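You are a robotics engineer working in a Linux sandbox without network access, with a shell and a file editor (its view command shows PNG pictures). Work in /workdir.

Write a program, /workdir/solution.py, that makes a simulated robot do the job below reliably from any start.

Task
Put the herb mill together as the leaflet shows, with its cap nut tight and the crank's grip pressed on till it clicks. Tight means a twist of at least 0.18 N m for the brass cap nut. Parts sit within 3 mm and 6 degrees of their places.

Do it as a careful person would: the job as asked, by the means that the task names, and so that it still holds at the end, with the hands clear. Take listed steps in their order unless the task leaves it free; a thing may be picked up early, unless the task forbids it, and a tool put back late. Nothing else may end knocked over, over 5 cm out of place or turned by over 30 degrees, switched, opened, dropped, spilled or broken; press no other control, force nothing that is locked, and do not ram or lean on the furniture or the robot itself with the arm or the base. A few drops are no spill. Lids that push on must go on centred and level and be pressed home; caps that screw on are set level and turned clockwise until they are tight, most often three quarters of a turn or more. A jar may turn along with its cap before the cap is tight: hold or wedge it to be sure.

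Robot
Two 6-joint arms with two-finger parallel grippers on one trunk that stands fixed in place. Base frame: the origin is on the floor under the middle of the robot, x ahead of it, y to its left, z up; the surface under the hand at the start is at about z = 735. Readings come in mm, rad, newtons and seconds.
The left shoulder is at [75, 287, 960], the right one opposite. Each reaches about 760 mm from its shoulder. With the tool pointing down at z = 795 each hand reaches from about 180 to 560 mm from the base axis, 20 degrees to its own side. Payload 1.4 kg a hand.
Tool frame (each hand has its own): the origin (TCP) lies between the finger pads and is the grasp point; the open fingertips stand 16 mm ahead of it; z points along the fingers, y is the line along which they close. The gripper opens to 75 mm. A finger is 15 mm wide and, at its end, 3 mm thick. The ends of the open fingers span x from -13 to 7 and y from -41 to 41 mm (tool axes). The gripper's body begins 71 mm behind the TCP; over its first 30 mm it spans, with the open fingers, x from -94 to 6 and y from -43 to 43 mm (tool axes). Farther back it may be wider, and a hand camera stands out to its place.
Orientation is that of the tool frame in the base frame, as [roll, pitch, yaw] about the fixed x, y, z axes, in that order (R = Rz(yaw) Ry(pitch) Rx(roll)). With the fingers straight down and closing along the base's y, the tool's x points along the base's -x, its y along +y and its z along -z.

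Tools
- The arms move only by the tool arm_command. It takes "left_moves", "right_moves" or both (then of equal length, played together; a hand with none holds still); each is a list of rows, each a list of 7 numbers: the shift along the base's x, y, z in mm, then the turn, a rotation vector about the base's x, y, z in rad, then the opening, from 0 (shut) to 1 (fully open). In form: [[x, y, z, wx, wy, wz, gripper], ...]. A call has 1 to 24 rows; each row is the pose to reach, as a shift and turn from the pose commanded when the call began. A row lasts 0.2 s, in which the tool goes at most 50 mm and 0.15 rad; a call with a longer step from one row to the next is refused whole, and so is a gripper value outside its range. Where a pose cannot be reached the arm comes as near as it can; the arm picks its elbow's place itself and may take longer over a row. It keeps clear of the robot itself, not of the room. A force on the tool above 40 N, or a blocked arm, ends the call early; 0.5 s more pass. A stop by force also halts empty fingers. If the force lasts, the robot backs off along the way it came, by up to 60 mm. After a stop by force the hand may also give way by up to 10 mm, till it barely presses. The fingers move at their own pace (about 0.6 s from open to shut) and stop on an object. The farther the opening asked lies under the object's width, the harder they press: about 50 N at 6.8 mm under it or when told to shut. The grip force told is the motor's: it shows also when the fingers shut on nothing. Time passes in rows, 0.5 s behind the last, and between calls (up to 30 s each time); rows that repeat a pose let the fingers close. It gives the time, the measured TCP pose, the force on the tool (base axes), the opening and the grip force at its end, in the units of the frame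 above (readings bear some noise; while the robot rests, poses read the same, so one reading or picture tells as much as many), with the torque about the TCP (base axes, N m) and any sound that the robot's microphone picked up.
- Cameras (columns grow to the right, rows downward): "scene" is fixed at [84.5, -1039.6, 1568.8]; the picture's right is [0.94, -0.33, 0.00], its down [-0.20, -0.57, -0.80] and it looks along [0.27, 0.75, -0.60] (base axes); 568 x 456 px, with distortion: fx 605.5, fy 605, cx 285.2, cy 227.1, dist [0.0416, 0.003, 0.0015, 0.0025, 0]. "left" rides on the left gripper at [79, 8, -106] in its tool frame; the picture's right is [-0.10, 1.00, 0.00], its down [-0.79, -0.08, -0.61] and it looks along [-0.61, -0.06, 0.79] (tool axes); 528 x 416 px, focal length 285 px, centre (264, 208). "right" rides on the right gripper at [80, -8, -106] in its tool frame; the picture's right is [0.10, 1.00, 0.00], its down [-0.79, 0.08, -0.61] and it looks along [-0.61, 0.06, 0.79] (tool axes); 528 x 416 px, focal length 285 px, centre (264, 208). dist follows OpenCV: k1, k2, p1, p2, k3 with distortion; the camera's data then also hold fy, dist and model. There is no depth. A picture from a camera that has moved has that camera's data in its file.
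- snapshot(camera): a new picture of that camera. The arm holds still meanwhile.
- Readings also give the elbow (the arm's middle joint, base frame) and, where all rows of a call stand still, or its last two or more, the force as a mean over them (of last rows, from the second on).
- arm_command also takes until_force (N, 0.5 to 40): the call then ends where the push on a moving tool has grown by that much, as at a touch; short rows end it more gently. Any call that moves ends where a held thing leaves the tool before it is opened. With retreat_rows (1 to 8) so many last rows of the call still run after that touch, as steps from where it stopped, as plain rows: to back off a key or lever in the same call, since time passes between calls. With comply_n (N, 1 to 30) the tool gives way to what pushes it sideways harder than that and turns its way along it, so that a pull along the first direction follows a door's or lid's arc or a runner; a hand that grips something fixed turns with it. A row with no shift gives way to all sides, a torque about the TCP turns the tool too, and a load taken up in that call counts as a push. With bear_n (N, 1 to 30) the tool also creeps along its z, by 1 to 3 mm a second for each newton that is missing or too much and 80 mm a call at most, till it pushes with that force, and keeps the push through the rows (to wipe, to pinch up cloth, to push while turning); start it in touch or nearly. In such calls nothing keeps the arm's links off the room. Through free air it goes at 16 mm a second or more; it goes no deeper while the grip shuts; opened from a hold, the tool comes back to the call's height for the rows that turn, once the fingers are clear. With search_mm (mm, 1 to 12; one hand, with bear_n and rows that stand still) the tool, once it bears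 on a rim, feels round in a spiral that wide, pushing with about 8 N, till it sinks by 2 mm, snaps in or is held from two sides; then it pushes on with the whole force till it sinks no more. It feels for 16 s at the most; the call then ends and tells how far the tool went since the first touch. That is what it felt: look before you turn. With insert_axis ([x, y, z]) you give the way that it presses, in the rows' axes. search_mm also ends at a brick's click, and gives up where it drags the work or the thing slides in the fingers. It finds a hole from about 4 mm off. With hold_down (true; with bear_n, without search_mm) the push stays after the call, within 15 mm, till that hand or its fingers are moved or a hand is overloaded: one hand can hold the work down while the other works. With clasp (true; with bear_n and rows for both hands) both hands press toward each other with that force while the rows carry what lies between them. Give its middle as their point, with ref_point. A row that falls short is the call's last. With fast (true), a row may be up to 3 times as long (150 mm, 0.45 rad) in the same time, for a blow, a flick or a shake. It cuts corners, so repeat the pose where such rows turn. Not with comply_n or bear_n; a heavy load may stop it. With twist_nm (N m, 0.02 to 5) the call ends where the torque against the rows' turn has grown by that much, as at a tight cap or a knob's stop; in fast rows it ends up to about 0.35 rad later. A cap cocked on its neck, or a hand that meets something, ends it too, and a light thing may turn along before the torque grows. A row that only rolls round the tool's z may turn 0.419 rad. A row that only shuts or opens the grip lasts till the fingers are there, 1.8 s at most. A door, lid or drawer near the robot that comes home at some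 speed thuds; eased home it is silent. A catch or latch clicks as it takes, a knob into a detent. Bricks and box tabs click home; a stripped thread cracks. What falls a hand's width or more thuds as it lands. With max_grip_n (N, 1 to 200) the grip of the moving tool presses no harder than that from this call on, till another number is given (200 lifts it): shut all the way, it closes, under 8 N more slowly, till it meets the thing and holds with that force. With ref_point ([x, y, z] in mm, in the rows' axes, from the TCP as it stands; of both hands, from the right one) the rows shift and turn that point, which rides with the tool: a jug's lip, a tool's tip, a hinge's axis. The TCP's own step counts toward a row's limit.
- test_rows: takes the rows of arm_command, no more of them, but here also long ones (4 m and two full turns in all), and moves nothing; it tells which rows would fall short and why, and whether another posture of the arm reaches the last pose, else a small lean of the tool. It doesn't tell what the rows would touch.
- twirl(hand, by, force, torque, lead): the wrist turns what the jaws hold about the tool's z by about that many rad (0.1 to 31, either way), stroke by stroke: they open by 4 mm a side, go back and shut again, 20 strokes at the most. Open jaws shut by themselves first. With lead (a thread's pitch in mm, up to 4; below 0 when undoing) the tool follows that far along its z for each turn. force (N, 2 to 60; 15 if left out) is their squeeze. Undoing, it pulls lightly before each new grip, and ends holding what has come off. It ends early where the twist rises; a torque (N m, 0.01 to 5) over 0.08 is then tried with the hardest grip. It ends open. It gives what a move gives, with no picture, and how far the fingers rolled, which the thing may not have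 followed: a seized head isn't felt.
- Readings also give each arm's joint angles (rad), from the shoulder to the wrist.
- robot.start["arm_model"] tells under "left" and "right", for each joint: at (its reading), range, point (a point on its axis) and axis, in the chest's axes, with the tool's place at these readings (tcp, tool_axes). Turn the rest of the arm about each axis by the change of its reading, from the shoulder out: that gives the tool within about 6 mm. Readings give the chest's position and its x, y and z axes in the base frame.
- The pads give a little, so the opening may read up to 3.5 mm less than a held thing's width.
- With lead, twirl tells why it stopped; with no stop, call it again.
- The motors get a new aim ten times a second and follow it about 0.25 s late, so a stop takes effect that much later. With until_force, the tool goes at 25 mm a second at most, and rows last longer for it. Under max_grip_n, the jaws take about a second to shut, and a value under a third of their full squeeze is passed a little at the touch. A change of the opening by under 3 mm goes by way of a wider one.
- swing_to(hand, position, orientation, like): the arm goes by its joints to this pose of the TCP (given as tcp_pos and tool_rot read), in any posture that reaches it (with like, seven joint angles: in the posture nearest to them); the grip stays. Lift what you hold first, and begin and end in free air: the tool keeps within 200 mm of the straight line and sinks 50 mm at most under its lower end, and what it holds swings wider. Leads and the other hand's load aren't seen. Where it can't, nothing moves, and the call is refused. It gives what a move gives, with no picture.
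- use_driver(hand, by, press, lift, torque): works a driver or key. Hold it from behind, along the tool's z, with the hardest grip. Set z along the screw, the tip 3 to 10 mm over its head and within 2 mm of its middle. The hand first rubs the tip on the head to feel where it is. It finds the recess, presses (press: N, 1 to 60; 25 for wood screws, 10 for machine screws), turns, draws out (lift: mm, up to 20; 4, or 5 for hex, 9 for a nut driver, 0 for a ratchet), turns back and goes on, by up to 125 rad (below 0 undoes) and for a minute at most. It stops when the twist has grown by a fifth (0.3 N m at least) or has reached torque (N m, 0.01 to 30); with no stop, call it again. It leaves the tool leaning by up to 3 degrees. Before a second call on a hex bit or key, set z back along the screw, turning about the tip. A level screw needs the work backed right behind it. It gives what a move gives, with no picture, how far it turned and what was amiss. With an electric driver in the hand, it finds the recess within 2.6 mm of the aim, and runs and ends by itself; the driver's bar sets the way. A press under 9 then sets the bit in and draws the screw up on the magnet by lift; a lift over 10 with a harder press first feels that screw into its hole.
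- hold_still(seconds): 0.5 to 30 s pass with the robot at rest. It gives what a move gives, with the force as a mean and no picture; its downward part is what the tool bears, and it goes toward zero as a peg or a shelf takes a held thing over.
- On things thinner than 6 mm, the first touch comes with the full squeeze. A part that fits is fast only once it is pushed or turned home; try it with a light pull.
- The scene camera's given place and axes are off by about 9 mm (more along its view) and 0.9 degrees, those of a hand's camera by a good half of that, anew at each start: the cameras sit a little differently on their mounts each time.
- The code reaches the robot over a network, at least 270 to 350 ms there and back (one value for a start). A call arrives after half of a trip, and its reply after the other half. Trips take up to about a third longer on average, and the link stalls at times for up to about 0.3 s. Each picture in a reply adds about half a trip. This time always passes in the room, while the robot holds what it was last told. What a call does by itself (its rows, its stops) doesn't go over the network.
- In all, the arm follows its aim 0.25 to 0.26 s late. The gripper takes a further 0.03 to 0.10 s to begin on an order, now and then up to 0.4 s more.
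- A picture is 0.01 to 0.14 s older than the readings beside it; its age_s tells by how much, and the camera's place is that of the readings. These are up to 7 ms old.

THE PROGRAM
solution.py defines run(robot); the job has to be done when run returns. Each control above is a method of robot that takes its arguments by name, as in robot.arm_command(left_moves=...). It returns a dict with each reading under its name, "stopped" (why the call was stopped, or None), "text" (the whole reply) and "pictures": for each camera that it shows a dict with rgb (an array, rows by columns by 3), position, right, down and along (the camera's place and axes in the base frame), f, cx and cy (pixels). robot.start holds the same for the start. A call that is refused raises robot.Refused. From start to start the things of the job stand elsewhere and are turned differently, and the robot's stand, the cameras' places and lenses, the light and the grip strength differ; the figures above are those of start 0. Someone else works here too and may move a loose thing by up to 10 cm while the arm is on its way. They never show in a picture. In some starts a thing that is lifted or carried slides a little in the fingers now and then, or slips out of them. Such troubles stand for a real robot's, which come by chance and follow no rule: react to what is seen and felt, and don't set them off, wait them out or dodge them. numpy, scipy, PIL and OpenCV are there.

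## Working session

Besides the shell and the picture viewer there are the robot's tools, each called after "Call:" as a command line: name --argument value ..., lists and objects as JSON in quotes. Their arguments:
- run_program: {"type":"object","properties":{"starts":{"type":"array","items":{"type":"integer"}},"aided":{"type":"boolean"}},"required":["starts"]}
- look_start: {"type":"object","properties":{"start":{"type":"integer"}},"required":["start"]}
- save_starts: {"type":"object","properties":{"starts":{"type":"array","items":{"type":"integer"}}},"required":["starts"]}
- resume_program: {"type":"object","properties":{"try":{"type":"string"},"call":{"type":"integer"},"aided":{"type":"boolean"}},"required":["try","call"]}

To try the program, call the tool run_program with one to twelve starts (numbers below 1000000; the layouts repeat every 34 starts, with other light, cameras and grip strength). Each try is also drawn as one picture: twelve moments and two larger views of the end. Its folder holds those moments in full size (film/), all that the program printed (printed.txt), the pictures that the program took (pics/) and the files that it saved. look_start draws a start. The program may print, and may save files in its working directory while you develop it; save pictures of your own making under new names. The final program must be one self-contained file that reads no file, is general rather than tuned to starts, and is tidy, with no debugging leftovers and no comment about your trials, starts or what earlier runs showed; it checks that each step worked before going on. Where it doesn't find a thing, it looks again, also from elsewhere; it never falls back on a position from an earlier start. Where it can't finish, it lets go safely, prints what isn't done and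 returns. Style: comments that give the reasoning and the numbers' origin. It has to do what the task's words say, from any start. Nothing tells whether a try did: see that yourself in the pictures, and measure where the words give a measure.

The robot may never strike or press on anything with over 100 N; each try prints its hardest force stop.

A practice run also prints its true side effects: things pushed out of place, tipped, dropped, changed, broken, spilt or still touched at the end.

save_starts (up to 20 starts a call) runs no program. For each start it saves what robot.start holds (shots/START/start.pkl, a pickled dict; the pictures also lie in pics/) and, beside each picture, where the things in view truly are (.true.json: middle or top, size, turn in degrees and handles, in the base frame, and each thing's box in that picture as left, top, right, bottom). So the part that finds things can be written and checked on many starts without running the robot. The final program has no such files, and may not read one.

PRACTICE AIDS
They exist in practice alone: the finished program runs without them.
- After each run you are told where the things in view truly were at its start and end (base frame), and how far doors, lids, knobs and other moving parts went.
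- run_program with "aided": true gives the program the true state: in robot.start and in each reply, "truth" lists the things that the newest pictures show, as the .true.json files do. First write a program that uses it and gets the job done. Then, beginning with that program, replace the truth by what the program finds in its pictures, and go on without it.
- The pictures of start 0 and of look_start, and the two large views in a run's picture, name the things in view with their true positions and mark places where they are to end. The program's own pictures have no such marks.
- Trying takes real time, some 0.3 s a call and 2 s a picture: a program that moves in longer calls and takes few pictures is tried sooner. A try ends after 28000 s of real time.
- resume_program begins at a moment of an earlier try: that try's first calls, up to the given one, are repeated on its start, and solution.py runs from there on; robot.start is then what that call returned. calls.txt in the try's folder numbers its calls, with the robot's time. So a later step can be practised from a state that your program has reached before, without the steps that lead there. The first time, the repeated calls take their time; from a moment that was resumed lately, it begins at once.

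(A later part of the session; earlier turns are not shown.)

```bash
cd /workdir; cat src/m_job.py src/z_run.py src/h_plan.py
```

```text
# ---------------------------------------------------------------------------
# The job.
# ---------------------------------------------------------------------------

STRAIGHTENING = "setting the crank straight"        # the only step that no later one depends on


class Job(Fitter):
    def crowd(self, T, margin=30):
        """The loose parts near the mill's base if it stood at T."""
        return [part for part in PARTS if part not in self.mounted
                and np.abs(apply(inv(T) @ self.things[part].pose, part.shape.cloud)[:, :2]).max(1).min() < 70 + margin]

    def choose_station(self):
        """Where the mill is put together. Within 395 mm of its base the left hand can turn the nut
        with its fingers down; from 530 mm off, the right one can reach the crank lengthwise. Turned
        by -135 degrees, the mill has its opening toward the left hand, and its crank toward the right."""
        x, y, yaw = lattice(range(340, 461, 10), range(60, 241, 10), span(-150, -120, 7.5)).T
        places = at(x, y, BOARD_TOP, yaw)
        near, far = (norm((places[:, :3, 3] - base)[:, :2]) for base in BASES.values())
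        # The board's peg must be neither under the base nor in the box's way.
        base, lane = lattice(span(-78, 78, 8), span(-78, 78, 8), [0]), lattice(span(-48, 48, 8), span(-160, -80, 8), [0])
        level = self.room.ground(apply(places, 0.65 * base)).min(1) == BOARD_TOP
        level &= self.room.ground(apply(places, np.vstack([base, lane]))).max(1) == BOARD_TOP
        # The hand that brings the box reaches far back toward the robot's stand.
        hand = hand_spheres(70)
        bringing = apply(places @ at(y=-149, z=BOX.seat) @ BOX.grips[0].tool, hand[:, :3])
        cramped = np.maximum(25 - (self.room.fixed_distance(bringing) - hand[:, 3]).min(1), 0)
        cost = (cramped / 7) ** 2 + np.abs(near - 370) / 15 + np.maximum(near - 395, 0) + np.abs(far - 560) / 20 + np.maximum(530 - far, 0) / 3
        cost += np.abs(yaw + 135) / 15 + [3 * len(self.crowd(T)) for T in places]
        say("cramped", cramped[np.where(level, cost, np.inf).argmin()], np.where(level, cost, np.inf).min())
        return places[np.where(level, cost, np.inf).argmin()]

    def clear(self, places, margin=30):
        for part in PARTS:
            if any(part in self.crowd(T, margin) for T in places):
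                self.persist(part, lambda: self.move(part, stops_for(self.room, part)))

    def draw_mill(self):
        """A mill that stands too far off to be lifted is slid nearer, with half its weight on the hand."""
        self.find(MILL)
        T = self.things[MILL].pose
        costs = hold_costs(self.room, MILL, T, 35, True)
        if costs[..., lifts(MILL)].min() < 7:
            return
        ends = [self.room.rested(MILL, shifted(T, by)) for by in lattice((-50, -80, -110), (-50, 0, 50), [0])]
        there = np.array([hold_costs(self.room, MILL, end, 35, True) for end in ends])
        best = np.argmin([cost[..., lifts(MILL)].min() + (cost + costs).min() + 5 * len(self.crowd(end, 12)) + norm(gap(end, T)) / 50
                          for cost, end in zip(there, ends)])
        side, _, k = np.unravel_index((there[best] + costs).argmin(), costs.shape)
        self.room.reserved.append(ends[best])
        self.clear([ends[best]], 12)
        self.room.reserved.pop()
        arm, grip = self.arms[side], MILL.grips[k]
        say("== draw mill", arm.hand, grip.lean, costs[..., lifts(MILL)].min(), gap(ends[best], T))
        if not self.take(MILL, SimpleNamespace(arm=arm, grip=grip, grasp=grip.tool)):
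            raise Trouble("the mill body has moved")
        arm.load /= 2
        arm.line(shifted(arm.tool, gap(ends[best], T)[:3] + 2 * UP), 6, free=False)
        self.let_go(arm, 40)
        self.lost(MILL)

    def carry_mill(self, station):
        """Brings the mill to its station, and makes sure from close by that it stands the right way round."""
        self.draw_mill()
        self.move(MILL, [station])
        self.missing.add(MILL)
        self.identify(self.inspect(self.arms[0], MILL, 2), MILL, False, 40)
        self.find(MILL)
        off = gap(self.things[MILL].pose, station)
        say("mill", off * D6, true_place(MILL))
        if norm(off[:3]) > 25 or norm(off[3:]) > np.radians(12):
            raise Trouble("the mill body does not stand where it should")

    def place_mill(self):
        station = self.choose_station()
        say("station", station[:3, 3], int(yaw_of(station)), [p.name for p in self.crowd(station)])
        self.room.reserved.append(station)
        self.clear([station])
        self.persist(MILL, lambda: self.carry_mill(station))
        self.mounted = [MILL]

    def withdraw(self, arm):
        """Gets a hand clear after a mishap. A part that it still holds is put on the board, unless it
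        is on its guide: pulled up, the nut or the grip would take the whole shaft along."""
        part = arm.held
        if part in STEPS and STEPS[part].parent in self.mounted and norm(self.miss_of(part)[:2]) < 40 + part.radius:
            height = self.height_of(arm)
            if part is BOX:
                arm.line(self.things[MILL].pose @ at(y=-160, z=20) @ inv(arm.hold), 5, free=False)
            elif part in (NUT, GRIP) and height < STEPS[part].gate - 1:
                self.let_go(arm, overlap(part))
            else:
                arm.line(shifted(arm.tool, max(1, STEPS[part].hover - height) * UP), 5, free=False)
        if arm.held:
            self.put_aside(arm)
        elif norm(arm.joints - park_of(arm)) > 0.15:
            back = inverse(arm.base, arm.tool @ at(z=-45)) if arm.tool[2, 2] > -0.55 else raised(arm, arm.joints, 25)
            if not np.isnan(back).any():
                arm.follow(back, 8, free=False)

    def clear_hands(self):
        """Leaves both hands empty and open. If there is no better place, a part is let down where it is."""
        for attempt in range(3):
            for arm in self.arms:
                if arm.adrift:
                    arm.resync()
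                if arm.held:
                    self.things[arm.held].pose = arm.tool @ arm.hold
                if not arm.held or arm.opening < arm.width / 2 + 0.5:
                    arm.held, arm.load = None, 0.0
                    arm.set_grip(min(75, max(arm.opening + 10, 36)))
            with suppress(Trouble):
                for arm in self.arms:
                    if arm.held and attempt == 2:
                        arm.line(shifted(arm.tool, -(self.room.height(arm.held, arm.tool @ arm.hold) + 5) * UP), 5, free=False)
                        self.let_go(arm, overlap(arm.held))
                    self.withdraw(arm)
                return

    def persist(self, part, action):
        """Runs a step, and after a mishap clears up and runs it again, unless the part
        turns out to be in its place after all."""
        for _ in range(6):
            try:
                return action()
            except (Trouble, ValueError) as mishap:     # a picture without edges can make a fit singular
                say("TROUBLE", mishap, "" if isinstance(mishap, Trouble) else traceback.format_exc()[-700:])
                trouble = mishap
            self.clear_hands()
            with suppress(Trouble):
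                if part and self.recheck(part):
                    return
        raise trouble

    def recheck(self, part):
        """Is a part that was last seen at its seat in it? If it isn't seen there at all, it is missing."""
        if part is MILL or STEPS[part].parent not in self.mounted or norm(self.miss_of(part)[:2]) > 40:
            self.lost(part)
            return False
        self.mounted += [part] * (part not in self.mounted)
        try:
            seated = self.is_in(self.overlook(part), part)
        finally:
            self.mounted.remove(part)
        self.mounted += [part] * bool(seated)
        self.missing.discard(part) if self.perched else self.lost(part)
        return seated

    def steps(self):
        """What is to be done, in the leaflet's order."""
        yield "finding the parts", self.explore
        yield "setting up the mill body", self.place_mill
        for part in PARTS:
            action = {CRANK: self.put_crank, GRIP: self.put_grip, BOX: self.put_box}.get(part, partial(self.put_on, part))
            yield f"putting the {part.name} in place", partial(self.persist, part, action)
            if part is NUT:
                yield "tightening the cap nut", partial(self.persist, None, self.tighten)
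            if part is GRIP:
                yield "pressing the grip on", partial(self.persist, None, self.snap_grip)
                yield STRAIGHTENING, partial(self.persist, None, self.straighten)
        yield "pushing the catch box home", partial(self.persist, None, self.push_box)


def run(robot):
    job, undone = Job(robot), []
    steps = list(job.steps())
    for count, (name, action) in enumerate(steps):
        say("STEP", name)
        robot.keep(name, job)       # dev
        try:
            action()
        except Exception as trouble:        # whatever went wrong, the hands still have to let go safely
            say("GAVE UP", name, trouble, "" if isinstance(trouble, Trouble) else traceback.format_exc()[-900:])
            undone.append(f"{name} ({trouble})")
            if name != STRAIGHTENING:
                undone += [later for later, _ in steps[count + 1:]]
                break
    robot.keep("end", job)      # dev
    for action in [job.clear_hands] * bool(undone) + [partial(job.park, arm) for arm in job.arms]:
        try:
            action()
        except Exception as trouble:
            undone.append(f"taking a hand away ({trouble})")
    print("Not done: " + "; ".join(undone) if undone else "The herb mill is put together.")
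# ---------------------------------------------------------------------------
# Planning: which arm holds a part in which way, and where it changes its hold if no
# single hold suits both ends.
# ---------------------------------------------------------------------------

def way_out(tool):
    """Upward, within the plane of the fingers."""
    closing = tool[..., :3, 1]
    return unit(UP - closing * closing[..., 2:])


def park_of(arm):
    return inverse(arm.base, tool_at((200, 1.03 * arm.base[1], 1000)))


def open_for(grip):
    return min(75.0, grip.width + 16)


def pose_costs(room, arm, stations, opening, snug=()):
    """How awkward it is for an arm to pass through tool poses (one stack for each station on
    the way, with its own opening or one for all); infinite where it can't. Near a joint's end or
    another thing it costs more."""
    joints = inverse(arm.base, np.array(stations))
    slack = arm.slack(joints).min(0)
    cost = np.full(slack.shape, np.inf)
    good = slack > 0.07
    if good.any():
        parked = park_of(room.arms[arm is room.arms[0]])
        free = np.min([room.clearance(arm, each[good], wide, None, snug, other=parked)
                       for each, wide in zip(joints, np.broadcast_to(opening, len(joints)))], 0)
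        cost[good] = np.where(free > 0, 12 * np.maximum(0.3 - slack[good], 0) + 0.3 * np.maximum(12 - free, 0), np.inf)
    return cost


SMALL = 25      # a part under this radius is hidden from a watcher who faces the back of a finger


def hold_costs(room, part, T, rise, picking, snug=()):
    """The cost of each hold [arm, spin, grip] on a part at pose T, with the hand coming down
    from `rise` above. To pick, it also needs a look from farther back, with the fingers wide open."""
    thing = room.things[part]
    kept, thing.pose = thing.pose, T
    tools = T @ part.spins[:, None] @ np.array([grip.tool for grip in part.grips])
    openings = np.array([open_for(grip) for grip in part.grips])
    costs = np.zeros((2,) + tools.shape[:2])
    for k, arm in enumerate(room.arms):
        for opening in set(openings):
            some = tools[:, openings == opening]
            stations = [some, shifted(some, rise * way_out(some))] + [some @ at(z=-70)] * picking
            costs[k][:, openings == opening] = pose_costs(room, arm, stations, [opening] * 2 + [75] * picking, (part, *snug))
        if picking:
            sight = np.linspace(apply(tools, arm.mount[:3, 3]), apply(T, part.balance), 14)[2:-1]
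            others = [other for other in room.things if other not in (part, BOARD)]
            costs[k] += 4 * (np.minimum(room.fixed_distance(sight), room.distance(sight, others, 10)).min(0) < 6)
            # The hand arrives from above, so nothing should overhang its body.
            some, body = np.isfinite(costs[k]), hand_spheres(75)[hand_spheres(75)[:, 3] > 10]
            over = apply(tools[some] @ at(z=-70), body[:, :3]) + np.array([30, 60])[:, None, None, None] * UP
            costs[k][some] += 6 * ((room.distance(over, others, 60) - body[:, 3]).min((0, 2)) < 4)
        elif part.radius < SMALL:
            costs[k] += 3 * (tools[..., :3, 1] @ unit((T[:3, 3] - room.arms[1 - k].base) * [1, 1, 0])) ** 2
    thing.pose = kept
    return costs + [grip.cost for grip in part.grips]


def lifts(part):
    """Which grips can lift a part: leaning by over 30 degrees, the wrist gives way under the mill."""
    return np.array([not part.weight or grip.lean <= 30 for grip in part.grips])


def overlap(part, T=np.eye(4)):
    """How far the hand rises till its fingers are clear of a part."""
    return np.ptp(apply(T, part.shape.cloud)[:, 2]) * 0.6 + 12


def free_spots(room, part, count=6):
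    """Level places with room around them, on the board or the table: the handiest for each arm in turn."""
    size = min(part.radius, 85)
    spots = lattice(span(size + 185, 600, 15), span(-440, 440, 20), [0])
    spots[:, 2] = room.ground(spots)
    disc = lattice(*[span(-size - 12, size + 12, 10)] * 2, [0])
    level = np.ptp(room.ground(spots[:, None] + disc[norm(disc) < size + 13]), axis=1) < 1
    # The table ends just in front of the board, and 150 mm beyond its ends.
    x, y, _ = apply(inv(room.things[BOARD].pose), spots).T
    level &= (x - size > -145) & (x + size < 240) & (np.abs(y) + size < 540)
    others = [other for other in room.things if other not in (part, BOARD)]
    free = np.min([room.distance(spots + UP * z, others, 150) for z in (2, 25, 110)], 0) - size
    for T in room.reserved if part is not MILL else ():
        free = np.minimum(free, norm(spots - T[:3, 3]) - size - 110)
    cost = np.where(level & (free > 8), np.abs(spots[:, 0] - 330) + 4 * np.maximum(50 - free, 0), np.inf)
    found = []
    while len(found) < count and np.isfinite(cost.min()):
        found.append(spots[(cost + 0.5 * np.abs(spots[:, 1] + 50 * (-1) ** len(found))).argmin()])
        cost[norm(spots - found[-1]) < 100] = np.inf
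    return found


def stops_for(room, part):
    """Poses in which a part may be set down on its way: upright, or lying as it lies now."""
    now = pose(turn=room.things[part].pose[:3, :3])
    turns = [turned(2, yaw) for yaw in range(0, 360 // len(part.spins), 30)]
    if tilt_of(now) > 60:
        turns += [turned(2, yaw) @ now for yaw in range(0, 360, 30)]
    return [room.rested(part, pose(spot) @ turn @ pose(-part.middle)) for spot in free_spots(room, part) for turn in turns]


HOP = 7.0       # setting a part down once more costs as much as a very awkward hold


def plan_hop(room, part, goals, rise, snug=(), allowed=True, shun=0.0):
    """The first hop of the cheapest way to bring a part to one of the goal poses. shun: further
    costs of the holds, for those that have failed."""
    now = room.things[part].pose
    # Only if it must does the hand pick so close to the stack as it works there.
    start = np.minimum(*(hold_costs(room, part, now, overlap(part, now), True, near) + 9 * bool(near) for near in ((), snug))) + shun
    if np.isinf(start.min()):
        raise Trouble(f"no hand can take the {part.name} where it lies")
    ends = [(T, np.where(allowed, hold_costs(room, part, T, rise, False, snug), np.inf)) for T in goals]
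    # A part that leans much is seen least well, so it is first set down level.
    laying = np.array([cost.min(1) for _, cost in ends])        # [end, arm, grip]
    value, doubt = np.zeros(len(ends)), 100 * (25 < tilt_of(now) < 70)
    if (start.min(1) + laying).min() + doubt > HOP:
        stops = [(T, np.where(lifts(part), hold_costs(room, part, T, overlap(part, T), True), np.inf)) for T in stops_for(room, part)]
        ends += stops
        taking = np.array([cost.min(1) for _, cost in ends])
        laying = np.concatenate([laying, (taking[len(goals):, :, None] + part.tipping).min(-1)])
        value = np.r_[value, np.full(len(stops), np.inf)]
        for _ in range(4):
            value = np.minimum(value, (taking + (laying + value[:, None, None]).min(0)).min((1, 2)) + HOP)
        value[:len(goals)] += doubt
    totals = start.min(1) + laying + value[:, None, None]
    if np.isinf(totals.min()):
        raise Trouble(f"no hand can take the {part.name} from where it lies to where it belongs")
    end, side, k = np.unravel_index(totals.argmin(), totals.shape)
    T, cost = ends[end]
    like = k if end < len(goals) else (cost[side].min(0) + part.tipping[k]).argmin()
    grasp = part.spins[start[side, :, k].argmin()] @ part.grips[k].tool
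    to = T @ part.spins[cost[side, :, like].argmin()] @ part.grips[like].tool @ inv(grasp)
    return SimpleNamespace(arm=room.arms[side], grip=part.grips[k], grasp=grasp, final=end < len(goals), cost=totals.min(),
                           to=to if like == k else shifted(to, -room.height(part, to) * UP))
```

```bash
cd /workdir; cat src/c_arm.py src/d_parts.py
```

```text
# ---------------------------------------------------------------------------
# The arms. Lengths and ranges are those of the arm model, with both arms' angles
# counted the same way round and the fifth from its middle.
# ---------------------------------------------------------------------------

BASES = {"left": np.array([60.0, 300.0, 0.0]), "right": np.array([60.0, -300.0, 0.0])}
SHOULDER, UPPER_ARM, FOREARM, WRIST = (20.0, 960.0), 264.0, (-60.0, 245.0), 74.0
WRIST_TO_TCP = np.array([44.0, 0.0, 166.25])
JOINT_LOW = np.array([-2.58, -1.536, 0.035, -1.536, -1.536, -2.059])
JOINT_HIGH = np.array([2.58, 2.059, 3.054, 1.536, 1.536, 2.059])
DRAG = np.array([7, 16, 10, 8, 7, 8]) / 1000    # rad by which friction makes a joint trail its aim
STIFFNESS = np.array([80, 55, 55, 10, 10, 10]) * 1000      # N mm a radian, from each joint's lag under a load
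PLAY = 0.0027      # rad to either side, in the first joint, which gravity doesn't hold against its gear
USUAL_ERRORS = np.radians([0, 0, -0.4, 0.4, 0, 0, 0, 0.45, 0.6, 2.0, 0, 0])      # see true_joints


def links(base, joints):
    """The frames at the shoulder, the elbow, the forearm's end, the wrist and the TCP."""
    a = np.moveaxis(np.degrees(joints), -1, 0)
    shoulder = pose(base) @ turned(2, a[0]) @ at(SHOULDER[0], 0, SHOULDER[1]) @ turned(1, a[1])
    elbow = shoulder @ at(z=UPPER_ARM) @ turned(1, a[2])
    forearm = elbow @ at(FOREARM[0], 0, FOREARM[1]) @ turned(1, a[3])
    wrist = forearm @ at(z=WRIST) @ turned(0, a[4]) @ turned(2, a[5])
    return shoulder, elbow, forearm, wrist, wrist @ pose(WRIST_TO_TCP)


def forward(base, joints):
    return links(base, joints)[-1]


def inverse(base, T):
    """The joint angles for a tool pose, with the elbow up; NaN where it is out of reach."""
    wrist = apply(T, -WRIST_TO_TCP) - base
    swivel = np.arctan2(wrist[..., 1], wrist[..., 0])
    M = turned(2, -np.degrees(swivel)) @ T
    pitch = np.arctan2(M[..., 0, 2], M[..., 2, 2])
    out = norm(wrist[..., :2]) - SHOULDER[0] - WRIST * np.sin(pitch)
    up = wrist[..., 2] - SHOULDER[1] - WRIST * np.cos(pitch)
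    length = np.hypot(*FOREARM)
    cos = (out ** 2 + up ** 2 - UPPER_ARM ** 2 - length ** 2) / (2 * UPPER_ARM * length)
    bend = np.arccos(np.where(np.abs(cos) <= 1, cos, np.nan))
    shoulder = np.arctan2(out, up) - np.arctan2(length * np.sin(bend), UPPER_ARM + length * np.cos(bend))
    elbow = bend - np.arctan2(*FOREARM)
    return np.stack([swivel, shoulder, elbow, wrap(pitch - shoulder - elbow, 2 * np.pi),
                     np.arcsin(np.clip(-M[..., 1, 2], -1, 1)), np.arctan2(M[..., 1, 0], M[..., 1, 1])], -1)


def levers(motor):
    """How far the hand stands out from each joint that bears its weight, per 400 mm."""
    upper, fore, hand = np.moveaxis(np.cumsum(motor[..., 1:4], -1), -1, 0)
    third = (WRIST + 50 * np.cos(motor[..., 4])) * np.sin(hand)
    second = third + FOREARM[0] * np.cos(fore) + FOREARM[1] * np.sin(fore)
    return np.stack([0 * hand, second + UPPER_ARM * np.sin(upper), second, third, 0 * hand, 0 * hand], -1) / 400


def true_joints(motor, errors):
    """errors: each joint's offset from its motor's reading, then its sag under load."""
    return motor + errors[..., :6] + errors[..., 6:12] * levers(motor)


class Trouble(Exception):
    """A step did not work out."""


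class Slip(Trouble):
    """The held part has left the fingers."""


class Arm:
    """One arm. It is steered in true poses and joint angles; `errors` and `mount`, which the
    cameras measure, link these to what the motors read."""

    def __init__(self, robot, hand):
        self.robot, self.hand, self.base = robot, hand, BASES[hand]
        self.errors = USUAL_ERRORS
        self.drag = np.array([-DRAG, DRAG])     # per joint, when it runs backward and forward
        self.doubt = np.tile([[1.0, 0.5], [0.5, 1.0]], (6, 1, 1)) * 0.008 ** 2      # the drag's covariance
        self.grip, self.held, self.hold = 1.0, None, None       # hold: the held part's pose in the tool frame
        self.anchor = None      # the hold as the hand's own camera gave it
        self.width = 0.0        # the opening at which the part was taken
        self.clicked = False    # has a catch been heard since then?
        self.load, self.borne = 0.0, np.zeros(6)        # N that the aims allow for, and their lead for it
        self.adrift = True      # rows count from the last command; is that unknown?
        self.swivel = 0.0       # the first joint's angle behind its play
        self.read(robot.start)
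        self.aim = self.motor.copy()
        picture = robot.start["pictures"][hand]
        axes = np.c_[picture["right"], picture["down"], picture["along"]]
        camera = pose(picture["position"], Rotation.from_matrix(axes).as_matrix())
        self.mount = self.mount_seen = inv(self.reading) @ camera

    def read(self, reply):
        self.reply = reply
        turn = Rotation.from_euler("xyz", reply[self.hand + "_tool_rot"]).as_matrix()
        self.reading = pose(reply[self.hand + "_tcp_pos"], turn)
        self.motor = inverse(self.base, self.reading)
        self.motor[0] = self.swivel = np.clip(self.swivel, self.motor[0] - PLAY, self.motor[0] + PLAY)
        self.opening = reply[self.hand + "_opening"]
        self.force = np.array(reply[self.hand + "_force"])
        self.clicked |= any(sound in str(reply.get("heard")) for sound in ("snap", "click"))
        return reply

    @property
    def joints(self):
        return true_joints(self.motor, self.errors)

    @property
    def tool(self):
        return forward(self.base, self.joints)

    def motor_for(self, joints):
        motor = joints
        for _ in range(3):
            motor = motor + joints - true_joints(motor, self.errors)
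        return motor

    def slack(self, joints):
        """How far, in rad, the nearest joint is from its end, or the elbow from straight."""
        motor = self.motor_for(joints)
        low = np.maximum(JOINT_LOW, [-9, -9, 0.55, -9, -1.3, -9])
        high = np.minimum(JOINT_HIGH, [9, 9, 2.75, 9, 1.3, 9])
        return np.nan_to_num(np.minimum(motor - low, high - motor).min(-1), nan=-1)

    def bearing(self, motor):
        """How far the aims must lead for the soft joints to bear the load."""
        heights = forward(self.base, motor + 1e-5 * np.eye(7, 6))[:, 2, 3]
        return self.load * (heights[:6] - heights[6]) / 1e-5 / STIFFNESS

    def send(self, aims, **options):
        """Plays motor aims, one a row, or more rows where a step is too long for one. A call that
        is stopped ends the play."""
        aims = np.vstack([self.aim, np.clip(aims, JOINT_LOW, JOINT_HIGH)])
        steps = gap(forward(self.base, aims[1:]), forward(self.base, aims[:-1]))
        counts = np.maximum(norm(steps[:, :3]) / 49, norm(steps[:, 3:]) / 0.147).astype(int) + 1
        aims = np.vstack([aims[:0]] + [np.linspace(a, b, count + 1)[1:] for a, b, count in zip(aims, aims[1:], counts)])
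        for first in range(0, len(aims), 20):
            part = aims[first:first + 20]
            rows = gap(forward(self.base, part), forward(self.base, self.aim))
            rows = np.c_[rows, np.full(len(rows), self.grip)].tolist()
            try:
                self.read(self.robot.arm_command(**{self.hand + "_moves": rows}, **options))
            except self.robot.Refused as refusal:
                raise Trouble(f"a move was refused: {refusal}") from None
            self.aim = part[-1]
            halted = self.reply["stopped"] or any("out of reach" in key for key in self.reply)
            if halted:
                self.aim, self.adrift = self.motor.copy(), True
            if self.held and not self.grip and (self.opening < self.width / 2 or "left the tool" in str(halted)):
                raise Slip(f"the {self.held.name} slipped out of the fingers")
            if halted:
                return False
        return True

    def follow(self, path, pace=30.0, free=True, **options):
        """Runs through true joint angles at up to `pace` mm a row, easing in and out. The aim
        leads each moving joint by its drag; a joint with nothing to do is left to its friction."""
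        knots = np.vstack([self.motor, self.motor_for(np.atleast_2d(path))])
        idle = np.abs(knots - self.motor).max(0) < 0.002
        knots[:, idle] = self.motor[idle]
        fine = np.vstack([np.linspace(a, b, 8, endpoint=False) for a, b in zip(knots, knots[1:])] + [knots[-1]])
        tools = forward(self.base, fine)
        steps = gap(tools[1:], tools[:-1])
        length = np.r_[0, np.cumsum(np.maximum(norm(steps[:, :3]), 330 * norm(steps[:, 3:])) + 1e-6)]
        count = int(length[-1] / pace) + 4
        speeds = np.minimum(np.minimum(np.arange(1, count + 1) / 2, np.arange(count, 0, -1) ** 2 / 12), 1)
        marks = np.cumsum(speeds) / speeds.sum() * length[-1]
        motors = np.stack([np.interp(marks, length, column) for column in fine.T], -1)
        aims, lead, pivot, way = [], self.aim - self.motor, self.motor.copy(), np.zeros(6)
        rest = (lead - self.borne + self.drag.mean(0)) / 2
        for motor in motors:
            moving = np.abs(motor - pivot) > 0.001
            way = np.where(moving, np.sign(motor - pivot), way)
            pivot = np.where(moving, motor, pivot)
            self.borne = self.bearing(motor)
            wanted = np.where(way == 0, rest, self.drag[(way > 0) * 1, np.arange(6)]) + self.borne
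            lead = lead + np.clip(wanted - lead, -0.015, 0.015)
            aims.append(motor + lead)
        aims += list(motors[-1] + span(lead, wanted + 1e-6, 0.03)[1:])
        start = self.motor
        if way[0]:
            self.swivel = motors[:, 0].min() if way[0] > 0 else motors[:, 0].max()
        done = self.send(np.array(aims), **options)
        # The drag changes with the posture, mostly alike for both ways (a Kalman filter).
        self.doubt += np.array([[1, 0.85], [0.85, 1]]) * (0.001 ** 2 + (0.012 * np.ptp(knots[:, 1:4], axis=0).max()) ** 2)
        for joint in np.nonzero((way != 0) & (np.abs(self.motor - start) > 0.0005))[0] if done and free else ():
            doubt, side = self.doubt[joint], int(way[joint] > 0)
            gain = doubt[side] / (doubt[side, side] + (0.0015 if pace < 5 else 0.003) ** 2)
            self.drag[:, joint] += gain * np.clip(motors[-1] - self.motor, -0.03, 0.03)[joint]
            doubt -= np.outer(gain, doubt[side])
        # An idle joint that crept was led too far that way.
        crept = np.where((way == 0) & (np.abs(self.motor - start) > 0.002), self.motor - start, 0)
        self.drag -= 0.7 * np.clip(crept, -0.02, 0.02) * (done and free)
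        if done and free and np.abs(crept).max() > 0.006:
            say("crept", self.hand, crept * 1000)
        return done

    def line(self, target, pace=15.0, **options):
        """Takes the tool straight to a pose."""
        tool = self.tool
        path = inverse(self.base, nudged(tool, np.linspace(0, 1, 7)[1:, None] * gap(target, tool)))
        if np.isnan(path).any():
            raise Trouble("a pose is out of reach")
        return self.follow(path, pace, **options)

    # Small moves of all joints together stray by millimetres, as each sticks and slips. For fine
    # work the two wrist joints aim, and then the shoulder alone lowers the hand, on a known arc.

    def steered(self, point, target, free=(1, 3, 4)):
        """The joint angles at which a point in the tool frame is at a target, and how many mm
        a radian of each joint moves that point."""
        joints = self.joints
        for _ in range(4):
            here = apply(forward(self.base, joints), point)
            slopes = (apply(forward(self.base, joints + 1e-5 * np.eye(6)), point) - here) / 1e-5
            joints[list(free)] += np.linalg.solve(slopes[list(free), -len(free):].T, (target - here)[-len(free):])
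        return joints, norm(slopes)

    def take_aim(self, point, target, within=0.3):
        """Sets the wrist so that the shoulder's arc leads a point to its target. Friction repeats
        itself when a joint comes from the same side, so each try takes a run-up."""
        for tries in range(9):
            joints, rates = self.steered(point, target)
            change = (joints - self.joints) * [0, 0, 0, 1, 1, 0]
            change[np.abs(change) * rates < within * (1 + tries / 8)] = 0
            if not change.any():
                return
            goal = self.joints + change
            self.follow([goal - np.where((change == 0) | (change > 0.008), change, 0.008), goal], 1.5)

    def dip(self, point, height, pace=1.5, **options):
        """Lowers or raises a point to a height by the shoulder alone."""
        return self.follow(self.steered(point, height * UP, (1,))[0], pace, **options)

    def poise(self, target, point, rise):
        """Goes to where the shoulder's arc toward a tool pose begins, `rise` above it."""
        joints = inverse(self.base, target)
        reach = norm((apply(target, point) - self.base)[:2]) - SHOULDER[0]
        self.line(forward(self.base, joints - [0, rise / reach, 0, 0, 0, 0]), 5)

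    def touch_down(self, target, point, within=0.9):
        """Ends the arc at a tool pose in free air; if the shoulder stops short or long, once more."""
        goal = apply(target, point)
        for tries in range(4):
            if tries:
                self.dip(point, goal[2] + 7)
            self.take_aim(point, goal, within / 2)
            self.dip(point, goal[2])
            if norm(apply(self.tool, point) - goal) < 1.5 * within:
                break
            within *= 1.3

    def ease(self):
        """Stops pressing on whatever the tool touches."""
        self.borne = self.bearing(self.motor)
        return self.send(span(self.aim, self.motor + self.drag.mean(0) + self.borne + 1e-6, 0.02)[1:])

    def set_grip(self, opening, **options):
        self.grip = float(np.clip(opening / 75, 0, 1))
        return self.send(np.array([self.aim] * 2), **options)

    def resync(self):
        """Rows count from the last command, which is unknown at first and after a stop.
        A swing to where the tool is makes it known."""
        T = self.reading
        self.aim = inverse(self.base, T)
        with suppress(self.robot.Refused):      # too near the other arm: it is tried again before the next long move
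            self.read(self.robot.swing_to(hand=self.hand, position=T[:3, 3].tolist(),
                                          orientation=Rotation.from_matrix(T[:3, :3]).as_euler("xyz").tolist(),
                                          like=list(self.reply[self.hand + "_joint angles"])))
            self.adrift = False


def tool_at(place, yaw=0.0, pitch=0.0, roll=0.0):
    """A tool pose: fingers down, the camera looking along `yaw`, then leaning by `pitch` so
    that the fingers point that way too, and by `roll` to the side."""
    return pose(place) @ turned(2, yaw) @ turned(0, roll) @ turned(1, 180 - np.asarray(pitch))


# ---------------------------------------------------------------------------
# The things of the job. Sizes were measured in the hand cameras. Each frame has z = 0 at
# the thing's underside, as it sits in the mill.
# ---------------------------------------------------------------------------

TABLE, BOARD_TOP = 735.0, 744.0
# The board (its long side along y), its peg and its two rails: x and y from and to, and height.
BOARD_BLOCKS = [(-150, 150, -400, 400, 9), (-35, -19, 305, 321, 21), (-90, -54, -249, -237, 21), (-90, -54, -307, -295, 21)]
STAND = np.array([(-200, -452, 0), (162, 452, 862)])       # the robot's own platform, corner to corner
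PIN = 70.0      # from the crank's hole to its pin
PADS = np.array([0.0, 0.0, 9.0])        # the middle of the finger pads, in the tool frame


def mill_shape():
    """The opening for the catch box faces -y; the collar's notches lie on the x axis."""
    shape = Shape(2.0).box(-69.4, 69.4, -69.4, 69.4, 3, 8.6).box(-68, 68, -68, 68, 0, 10.2, False)
    shape.box(-49.6, 49.6, 40, 50, 10, 50, False).lines((-49.6, 50, 10.2), (49.6, 50, 10.2))
    shape.box(-54, 54, -50, 54, 50, 57.6)
    shape.lathe([(28.3, 57.6), (34.85, 57.6), (34.85, 73.6), (28.3, 73.6)], [1], [1])
    shape.lathe([(0, 57.6), (4.1, 57.6), (4.1, 80.6), (2.9, 83.6), (0, 83.6)], [3], [1, 2])
    for s in (-1, 1):
        shape.box(s * 28.8, s * 49.6, -49.5, 50, 10, 50, False)
        shape.lines((s * 28.8, -49.5, 50), (s * 28.8, -49.5, 10.2), (s * 49.6, -49.5, 10.2), (s * 49.6, 50, 10.2),
                    (s * 49.6, 50, 50)).lines((s * 49.6, -49.5, 10.2), (s * 49.6, -49.5, 50))
        shape.circle(28.3, 73.6, arc=(s * 90 - 77.5, s * 90 + 77.5)).circle(34.85, 73.6, arc=(s * 90 - 80, s * 90 + 80))
        for y in (-6.1, 6.1):
            shape.lines((s * 27.6, y, 73.6), (s * 34.3, y, 73.6))
    return shape


def ring_shape():
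    shape = Shape(1).lathe([(22.35, 0), (27.8, 0), (27.8, 28.1), (26.3, 30.4), (22.35, 30.4)], [1, 3, 4], [1, 2])
    return shape.box(26.8, 34.3, -3.45, 3.45, 7.2, 13.1).box(-34.3, -26.8, -3.45, 3.45, 7.2, 13.1)


def cone_shape():
    profile = [(0, 0), (17.6, 0), (8, 22.2), (6, 22.2), (6, 90), (2.7, 90), (2.7, 97), (2.7, 109.5), (1.8, 111), (0, 111)]
    return Shape(1).lathe(profile, [1, 2, 4, 8], [1, 3, 6]).box(-4, 4, -4, 4, 90, 97, False).circle(3.3, 0)


def crank_shape():
    """The square hole is at the origin, the pin on the x axis."""
    half = [(-12, -9.5), (-9.5, -11.9), (12, -11.9), (PIN, -8.4), (PIN + 5, -7), (PIN + 8.4, -2.6)]
    shape = Shape(1).prism(half + [(x, -y) for x, y in half[::-1]], 0, 7).loop(rectangle(-4.3, 4.3, -4.3, 4.3), 7)
    return shape.lathe([(0, 7), (4, 7), (4, 23.4), (2.3, 25.4), (0, 25.4)], [1, 3], [1, 2], at(PIN))


def box_shape():
    """The front plate's back is at y = 0, the knob toward -y."""
    shape = Shape().box(-33.7, 33.7, -6.1, 0, 0.6, 38.8).box(-27.4, 27.4, 0, 82.2, 0, 3, False)
    for wall in ((-27.4, -23.9, 0, 82.2), (23.9, 27.4, 0, 82.2), (-27.4, 27.4, 78.7, 82.2), (-27.4, 27.4, 0, 3.5)):
        shape.box(*wall, 0, 36.1, False)
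    for z in (0, 36.1):
        shape.lines((-27.4, 0, z), (-27.4, 82.2, z), (27.4, 82.2, z), (27.4, 0, z))
    for x in (-27.4, 27.4):
        shape.lines((x, 82.2, 0), (x, 82.2, 36.1))
    shape.loop(rectangle(-23.9, 23.9, 3.5, 78.7), 36.1).loop(rectangle(-23.9, 23.9, 3.5, 78.7), 3)
    return shape.lathe([(0, 0), (4.7, 0), (4.7, 8), (8, 11), (8, 19), (0, 19)], [4], [1, 2, 3], at(0, -6.1, 20) @ turned(0, 90))


def board_shape():
    shape = Shape(6.0)
    for block in BOARD_BLOCKS:
        shape.box(*block[:4], 0, block[4], block is BOARD_BLOCKS[0])
    return shape


def grips(tips, width, leans, yaws=(0,), x=0.0, y=0.0, seats=True, cost=0.0):
    """Ways to hold a part: the tool's pose in the part's frame, the width between the fingers
    and the lean. The pads, 9 mm ahead of the TCP, meet over (x, y); the fingertips end at `tips`.
    seats: the part can be put into the mill in this hold; cost: how much less sure it is. Leans
    beyond the usual ones are for a part that lies on its side; only the tall cone is seated in them."""
    found = []
    for yaw, lean in itertools.product(yaws, leans):
        sin, cos = np.sin(np.radians(lean)), np.cos(np.radians(lean))
        height = tips + 7.3 * cos + max(5.1 * sin, -8.5 * sin)
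        found.append(SimpleNamespace(tool=tool_at((x, y, height), yaw, lean) @ pose(-PADS), width=width, lean=lean,
                                     seats=seats and (lean in LEANS or tips > 30), cost=cost + abs(lean) / 20))
    return found


class Part:
    def __init__(self, name, shape, spin=360, ways=(), seat=0.0, weight=0.0, rights=20):
        """spin: the turn about z after which it is the same to the hand; seat: its height in
        the mill; weight: in N, where the arm feels it; rights: the tilt from which it surely
        falls back on its foot, two thirds of that at which its weight stands over the foot's rim."""
        self.name, self.shape, self.grips, self.seat, self.weight, self.rights = name, shape, ways, seat, weight, rights
        self.spins = turned(2, np.arange(0, 360, spin))
        self.middle, self.radius = shape.middle, shape.radius

    @cached_property
    def body(self):
        """Points all through it."""
        grid = lattice(*np.linspace(*self.shape.bounds, 30).T)
        return grid[self.shape.distance(grid) < 0]

    @cached_property
    def balance(self):
        return self.body.mean(0)

    @cached_property
    def tipping(self):
        """The cost of setting it down from one grip with the hand placed as for another, so that it tilts."""
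        pads = np.array([grip.tool for grip in self.grips]) @ pose(PADS)
        off = gap(inv(pads)[:, None] @ pads, np.eye(4))
        tilt = np.degrees(np.abs(off[..., 4]))
        return np.where((norm(off[..., :3]) < 8) & (norm(off[..., 3::2]) < 0.01) & (tilt < self.rights + 1), tilt / 6, np.inf)

    @cached_property
    def skin(self):
        """Points about 3 mm apart all over its convex hull."""
        points = [row for a, b, c in self.shape.cloud[ConvexHull(self.shape.cloud).simplices]
                  for left, right in span([a, a], [b, c], 4) for row in span(left, right, 3)]
        return thinned(np.array(points), 2)


ROUND, LEANS, ALL_LEANS = 15, range(-30, 51, 10), range(-120, 131, 10)
BOARD = Part("work board", board_shape())
FACE = np.array([(x, y, z) for x, z in ((-96, 0), (96, 265)) for y in (-210, 210)], float)     # the leaflet leans back
LEAFLET = Part("leaflet", Shape().convex(np.vstack([FACE, FACE[2:] * [1, 1, 0]])))
MILL = Part("mill body", mill_shape(), 360, grips(67, 8.2, LEANS, range(0, 360, 15)), weight=10, rights=0)
SCREEN = Part("brass screen", Shape(1).lathe(
    [(4.55, 0), (27.2, 0), (27.2, 2.7), (24.1, 2.7), (24.1, 1), (8.8, 1), (8.8, 14), (4.55, 14)], [1, 2, 3, 6, 7], [5]),
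    ROUND, grips(4.5, 17.6, LEANS), 57.8)
RING = Part("ring burr", ring_shape(), 180, grips(16.5, 55.6, ALL_LEANS, range(0, 180, 15)), 60.8, rights=30)
CONE = Part("cone burr", cone_shape(), ROUND, grips(34, 12, ALL_LEANS), 71.6)
HOPPER = Part("red hopper", Shape().lathe(
    [(28.6, 0), (31.6, 0), (31.6, 14.2), (46.8, 37.7), (46.8, 51.2), (44.35, 51.2), (44.35, 40), (22.15, 14.2),
     (28.6, 14.2)], [1, 4, 5, 7], [1, 2, 3]), ROUND, grips(41, 2.5, LEANS, (-90, 90), x=45.6), 78.2)
LID = Part("hopper lid", Shape().lathe(
    [(6.3, 0), (41.7, 0), (41.7, 5), (47.4, 6), (47.4, 8.4), (12.65, 12.6), (12.65, 25), (6.3, 25)], [4, 5, 6, 7], [5]),
    ROUND, grips(15, 25.3, LEANS), 122.5)
SPACER = Part("white spacer", Shape(1).lathe([(6.55, 0), (11, 0), (11, 14), (6.55, 14)], [1, 2, 3], [1]),
              ROUND, grips(3.5, 22, ALL_LEANS), 147.6, rights=30)
# Held by its pin, the crank may swing down unless the fingers close along its length.
CRANK = Part("crank", crank_shape(), 360, grips(0.5, 24, LEANS, (0, 180), x=6, cost=0.5)
             + grips(0.5, 22, LEANS, (0, 180), x=28, seats=False)
             + grips(10, 8, range(-50, 51, 10), (60, 90, 120, 240, 270, 300), x=PIN, seats=False, cost=3.5)
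             + grips(10, 8, LEANS, (0, 30, 150, 180, 210, 330), x=PIN, seats=False, cost=7), 161.6)
NUT = Part("brass cap nut", Shape(1).lathe(
    [(0, 0), (8.9, 0), (8.9, 3.6), (13.2, 3.6), (13.2, 13.5), (12.6, 14), (9, 16.9), (4.5, 18.8), (0, 19.6)], [1, 3, 5], [3, 5, 6]),
    ROUND, grips(3.5, 26.4, ALL_LEANS), 170.8, rights=30)
GRIP = Part("crank grip", Shape(1).lathe(
    [(0, 0), (8.1, 0), (13.3, 13), (13.8, 24.5), (11.7, 31.3), (5.7, 35.2), (0, 35.2)], [1, 4], [1, 2, 3, 4]),
    ROUND, grips(13, 27, ALL_LEANS), 168.6, rights=16)
BOX = Part("catch box", box_shape(), 360, grips(21, 54.8, (30, 40, 50), [90], y=22) + grips(18, 54.8, LEANS, (-90, 90), y=30, seats=False)
           + grips(27, 9.6, range(-30, 31, 10), (0, 180), y=-1.3, seats=False)
           + [grip for yaw, x in ((0, 9), (180, -9)) for grip in grips(27, 9.6, (40, 50, 60), [yaw], x, -1.3, False)], 10.2)
PARTS = [SCREEN, RING, CONE, HOPPER, LID, SPACER, CRANK, NUT, GRIP, BOX]
```

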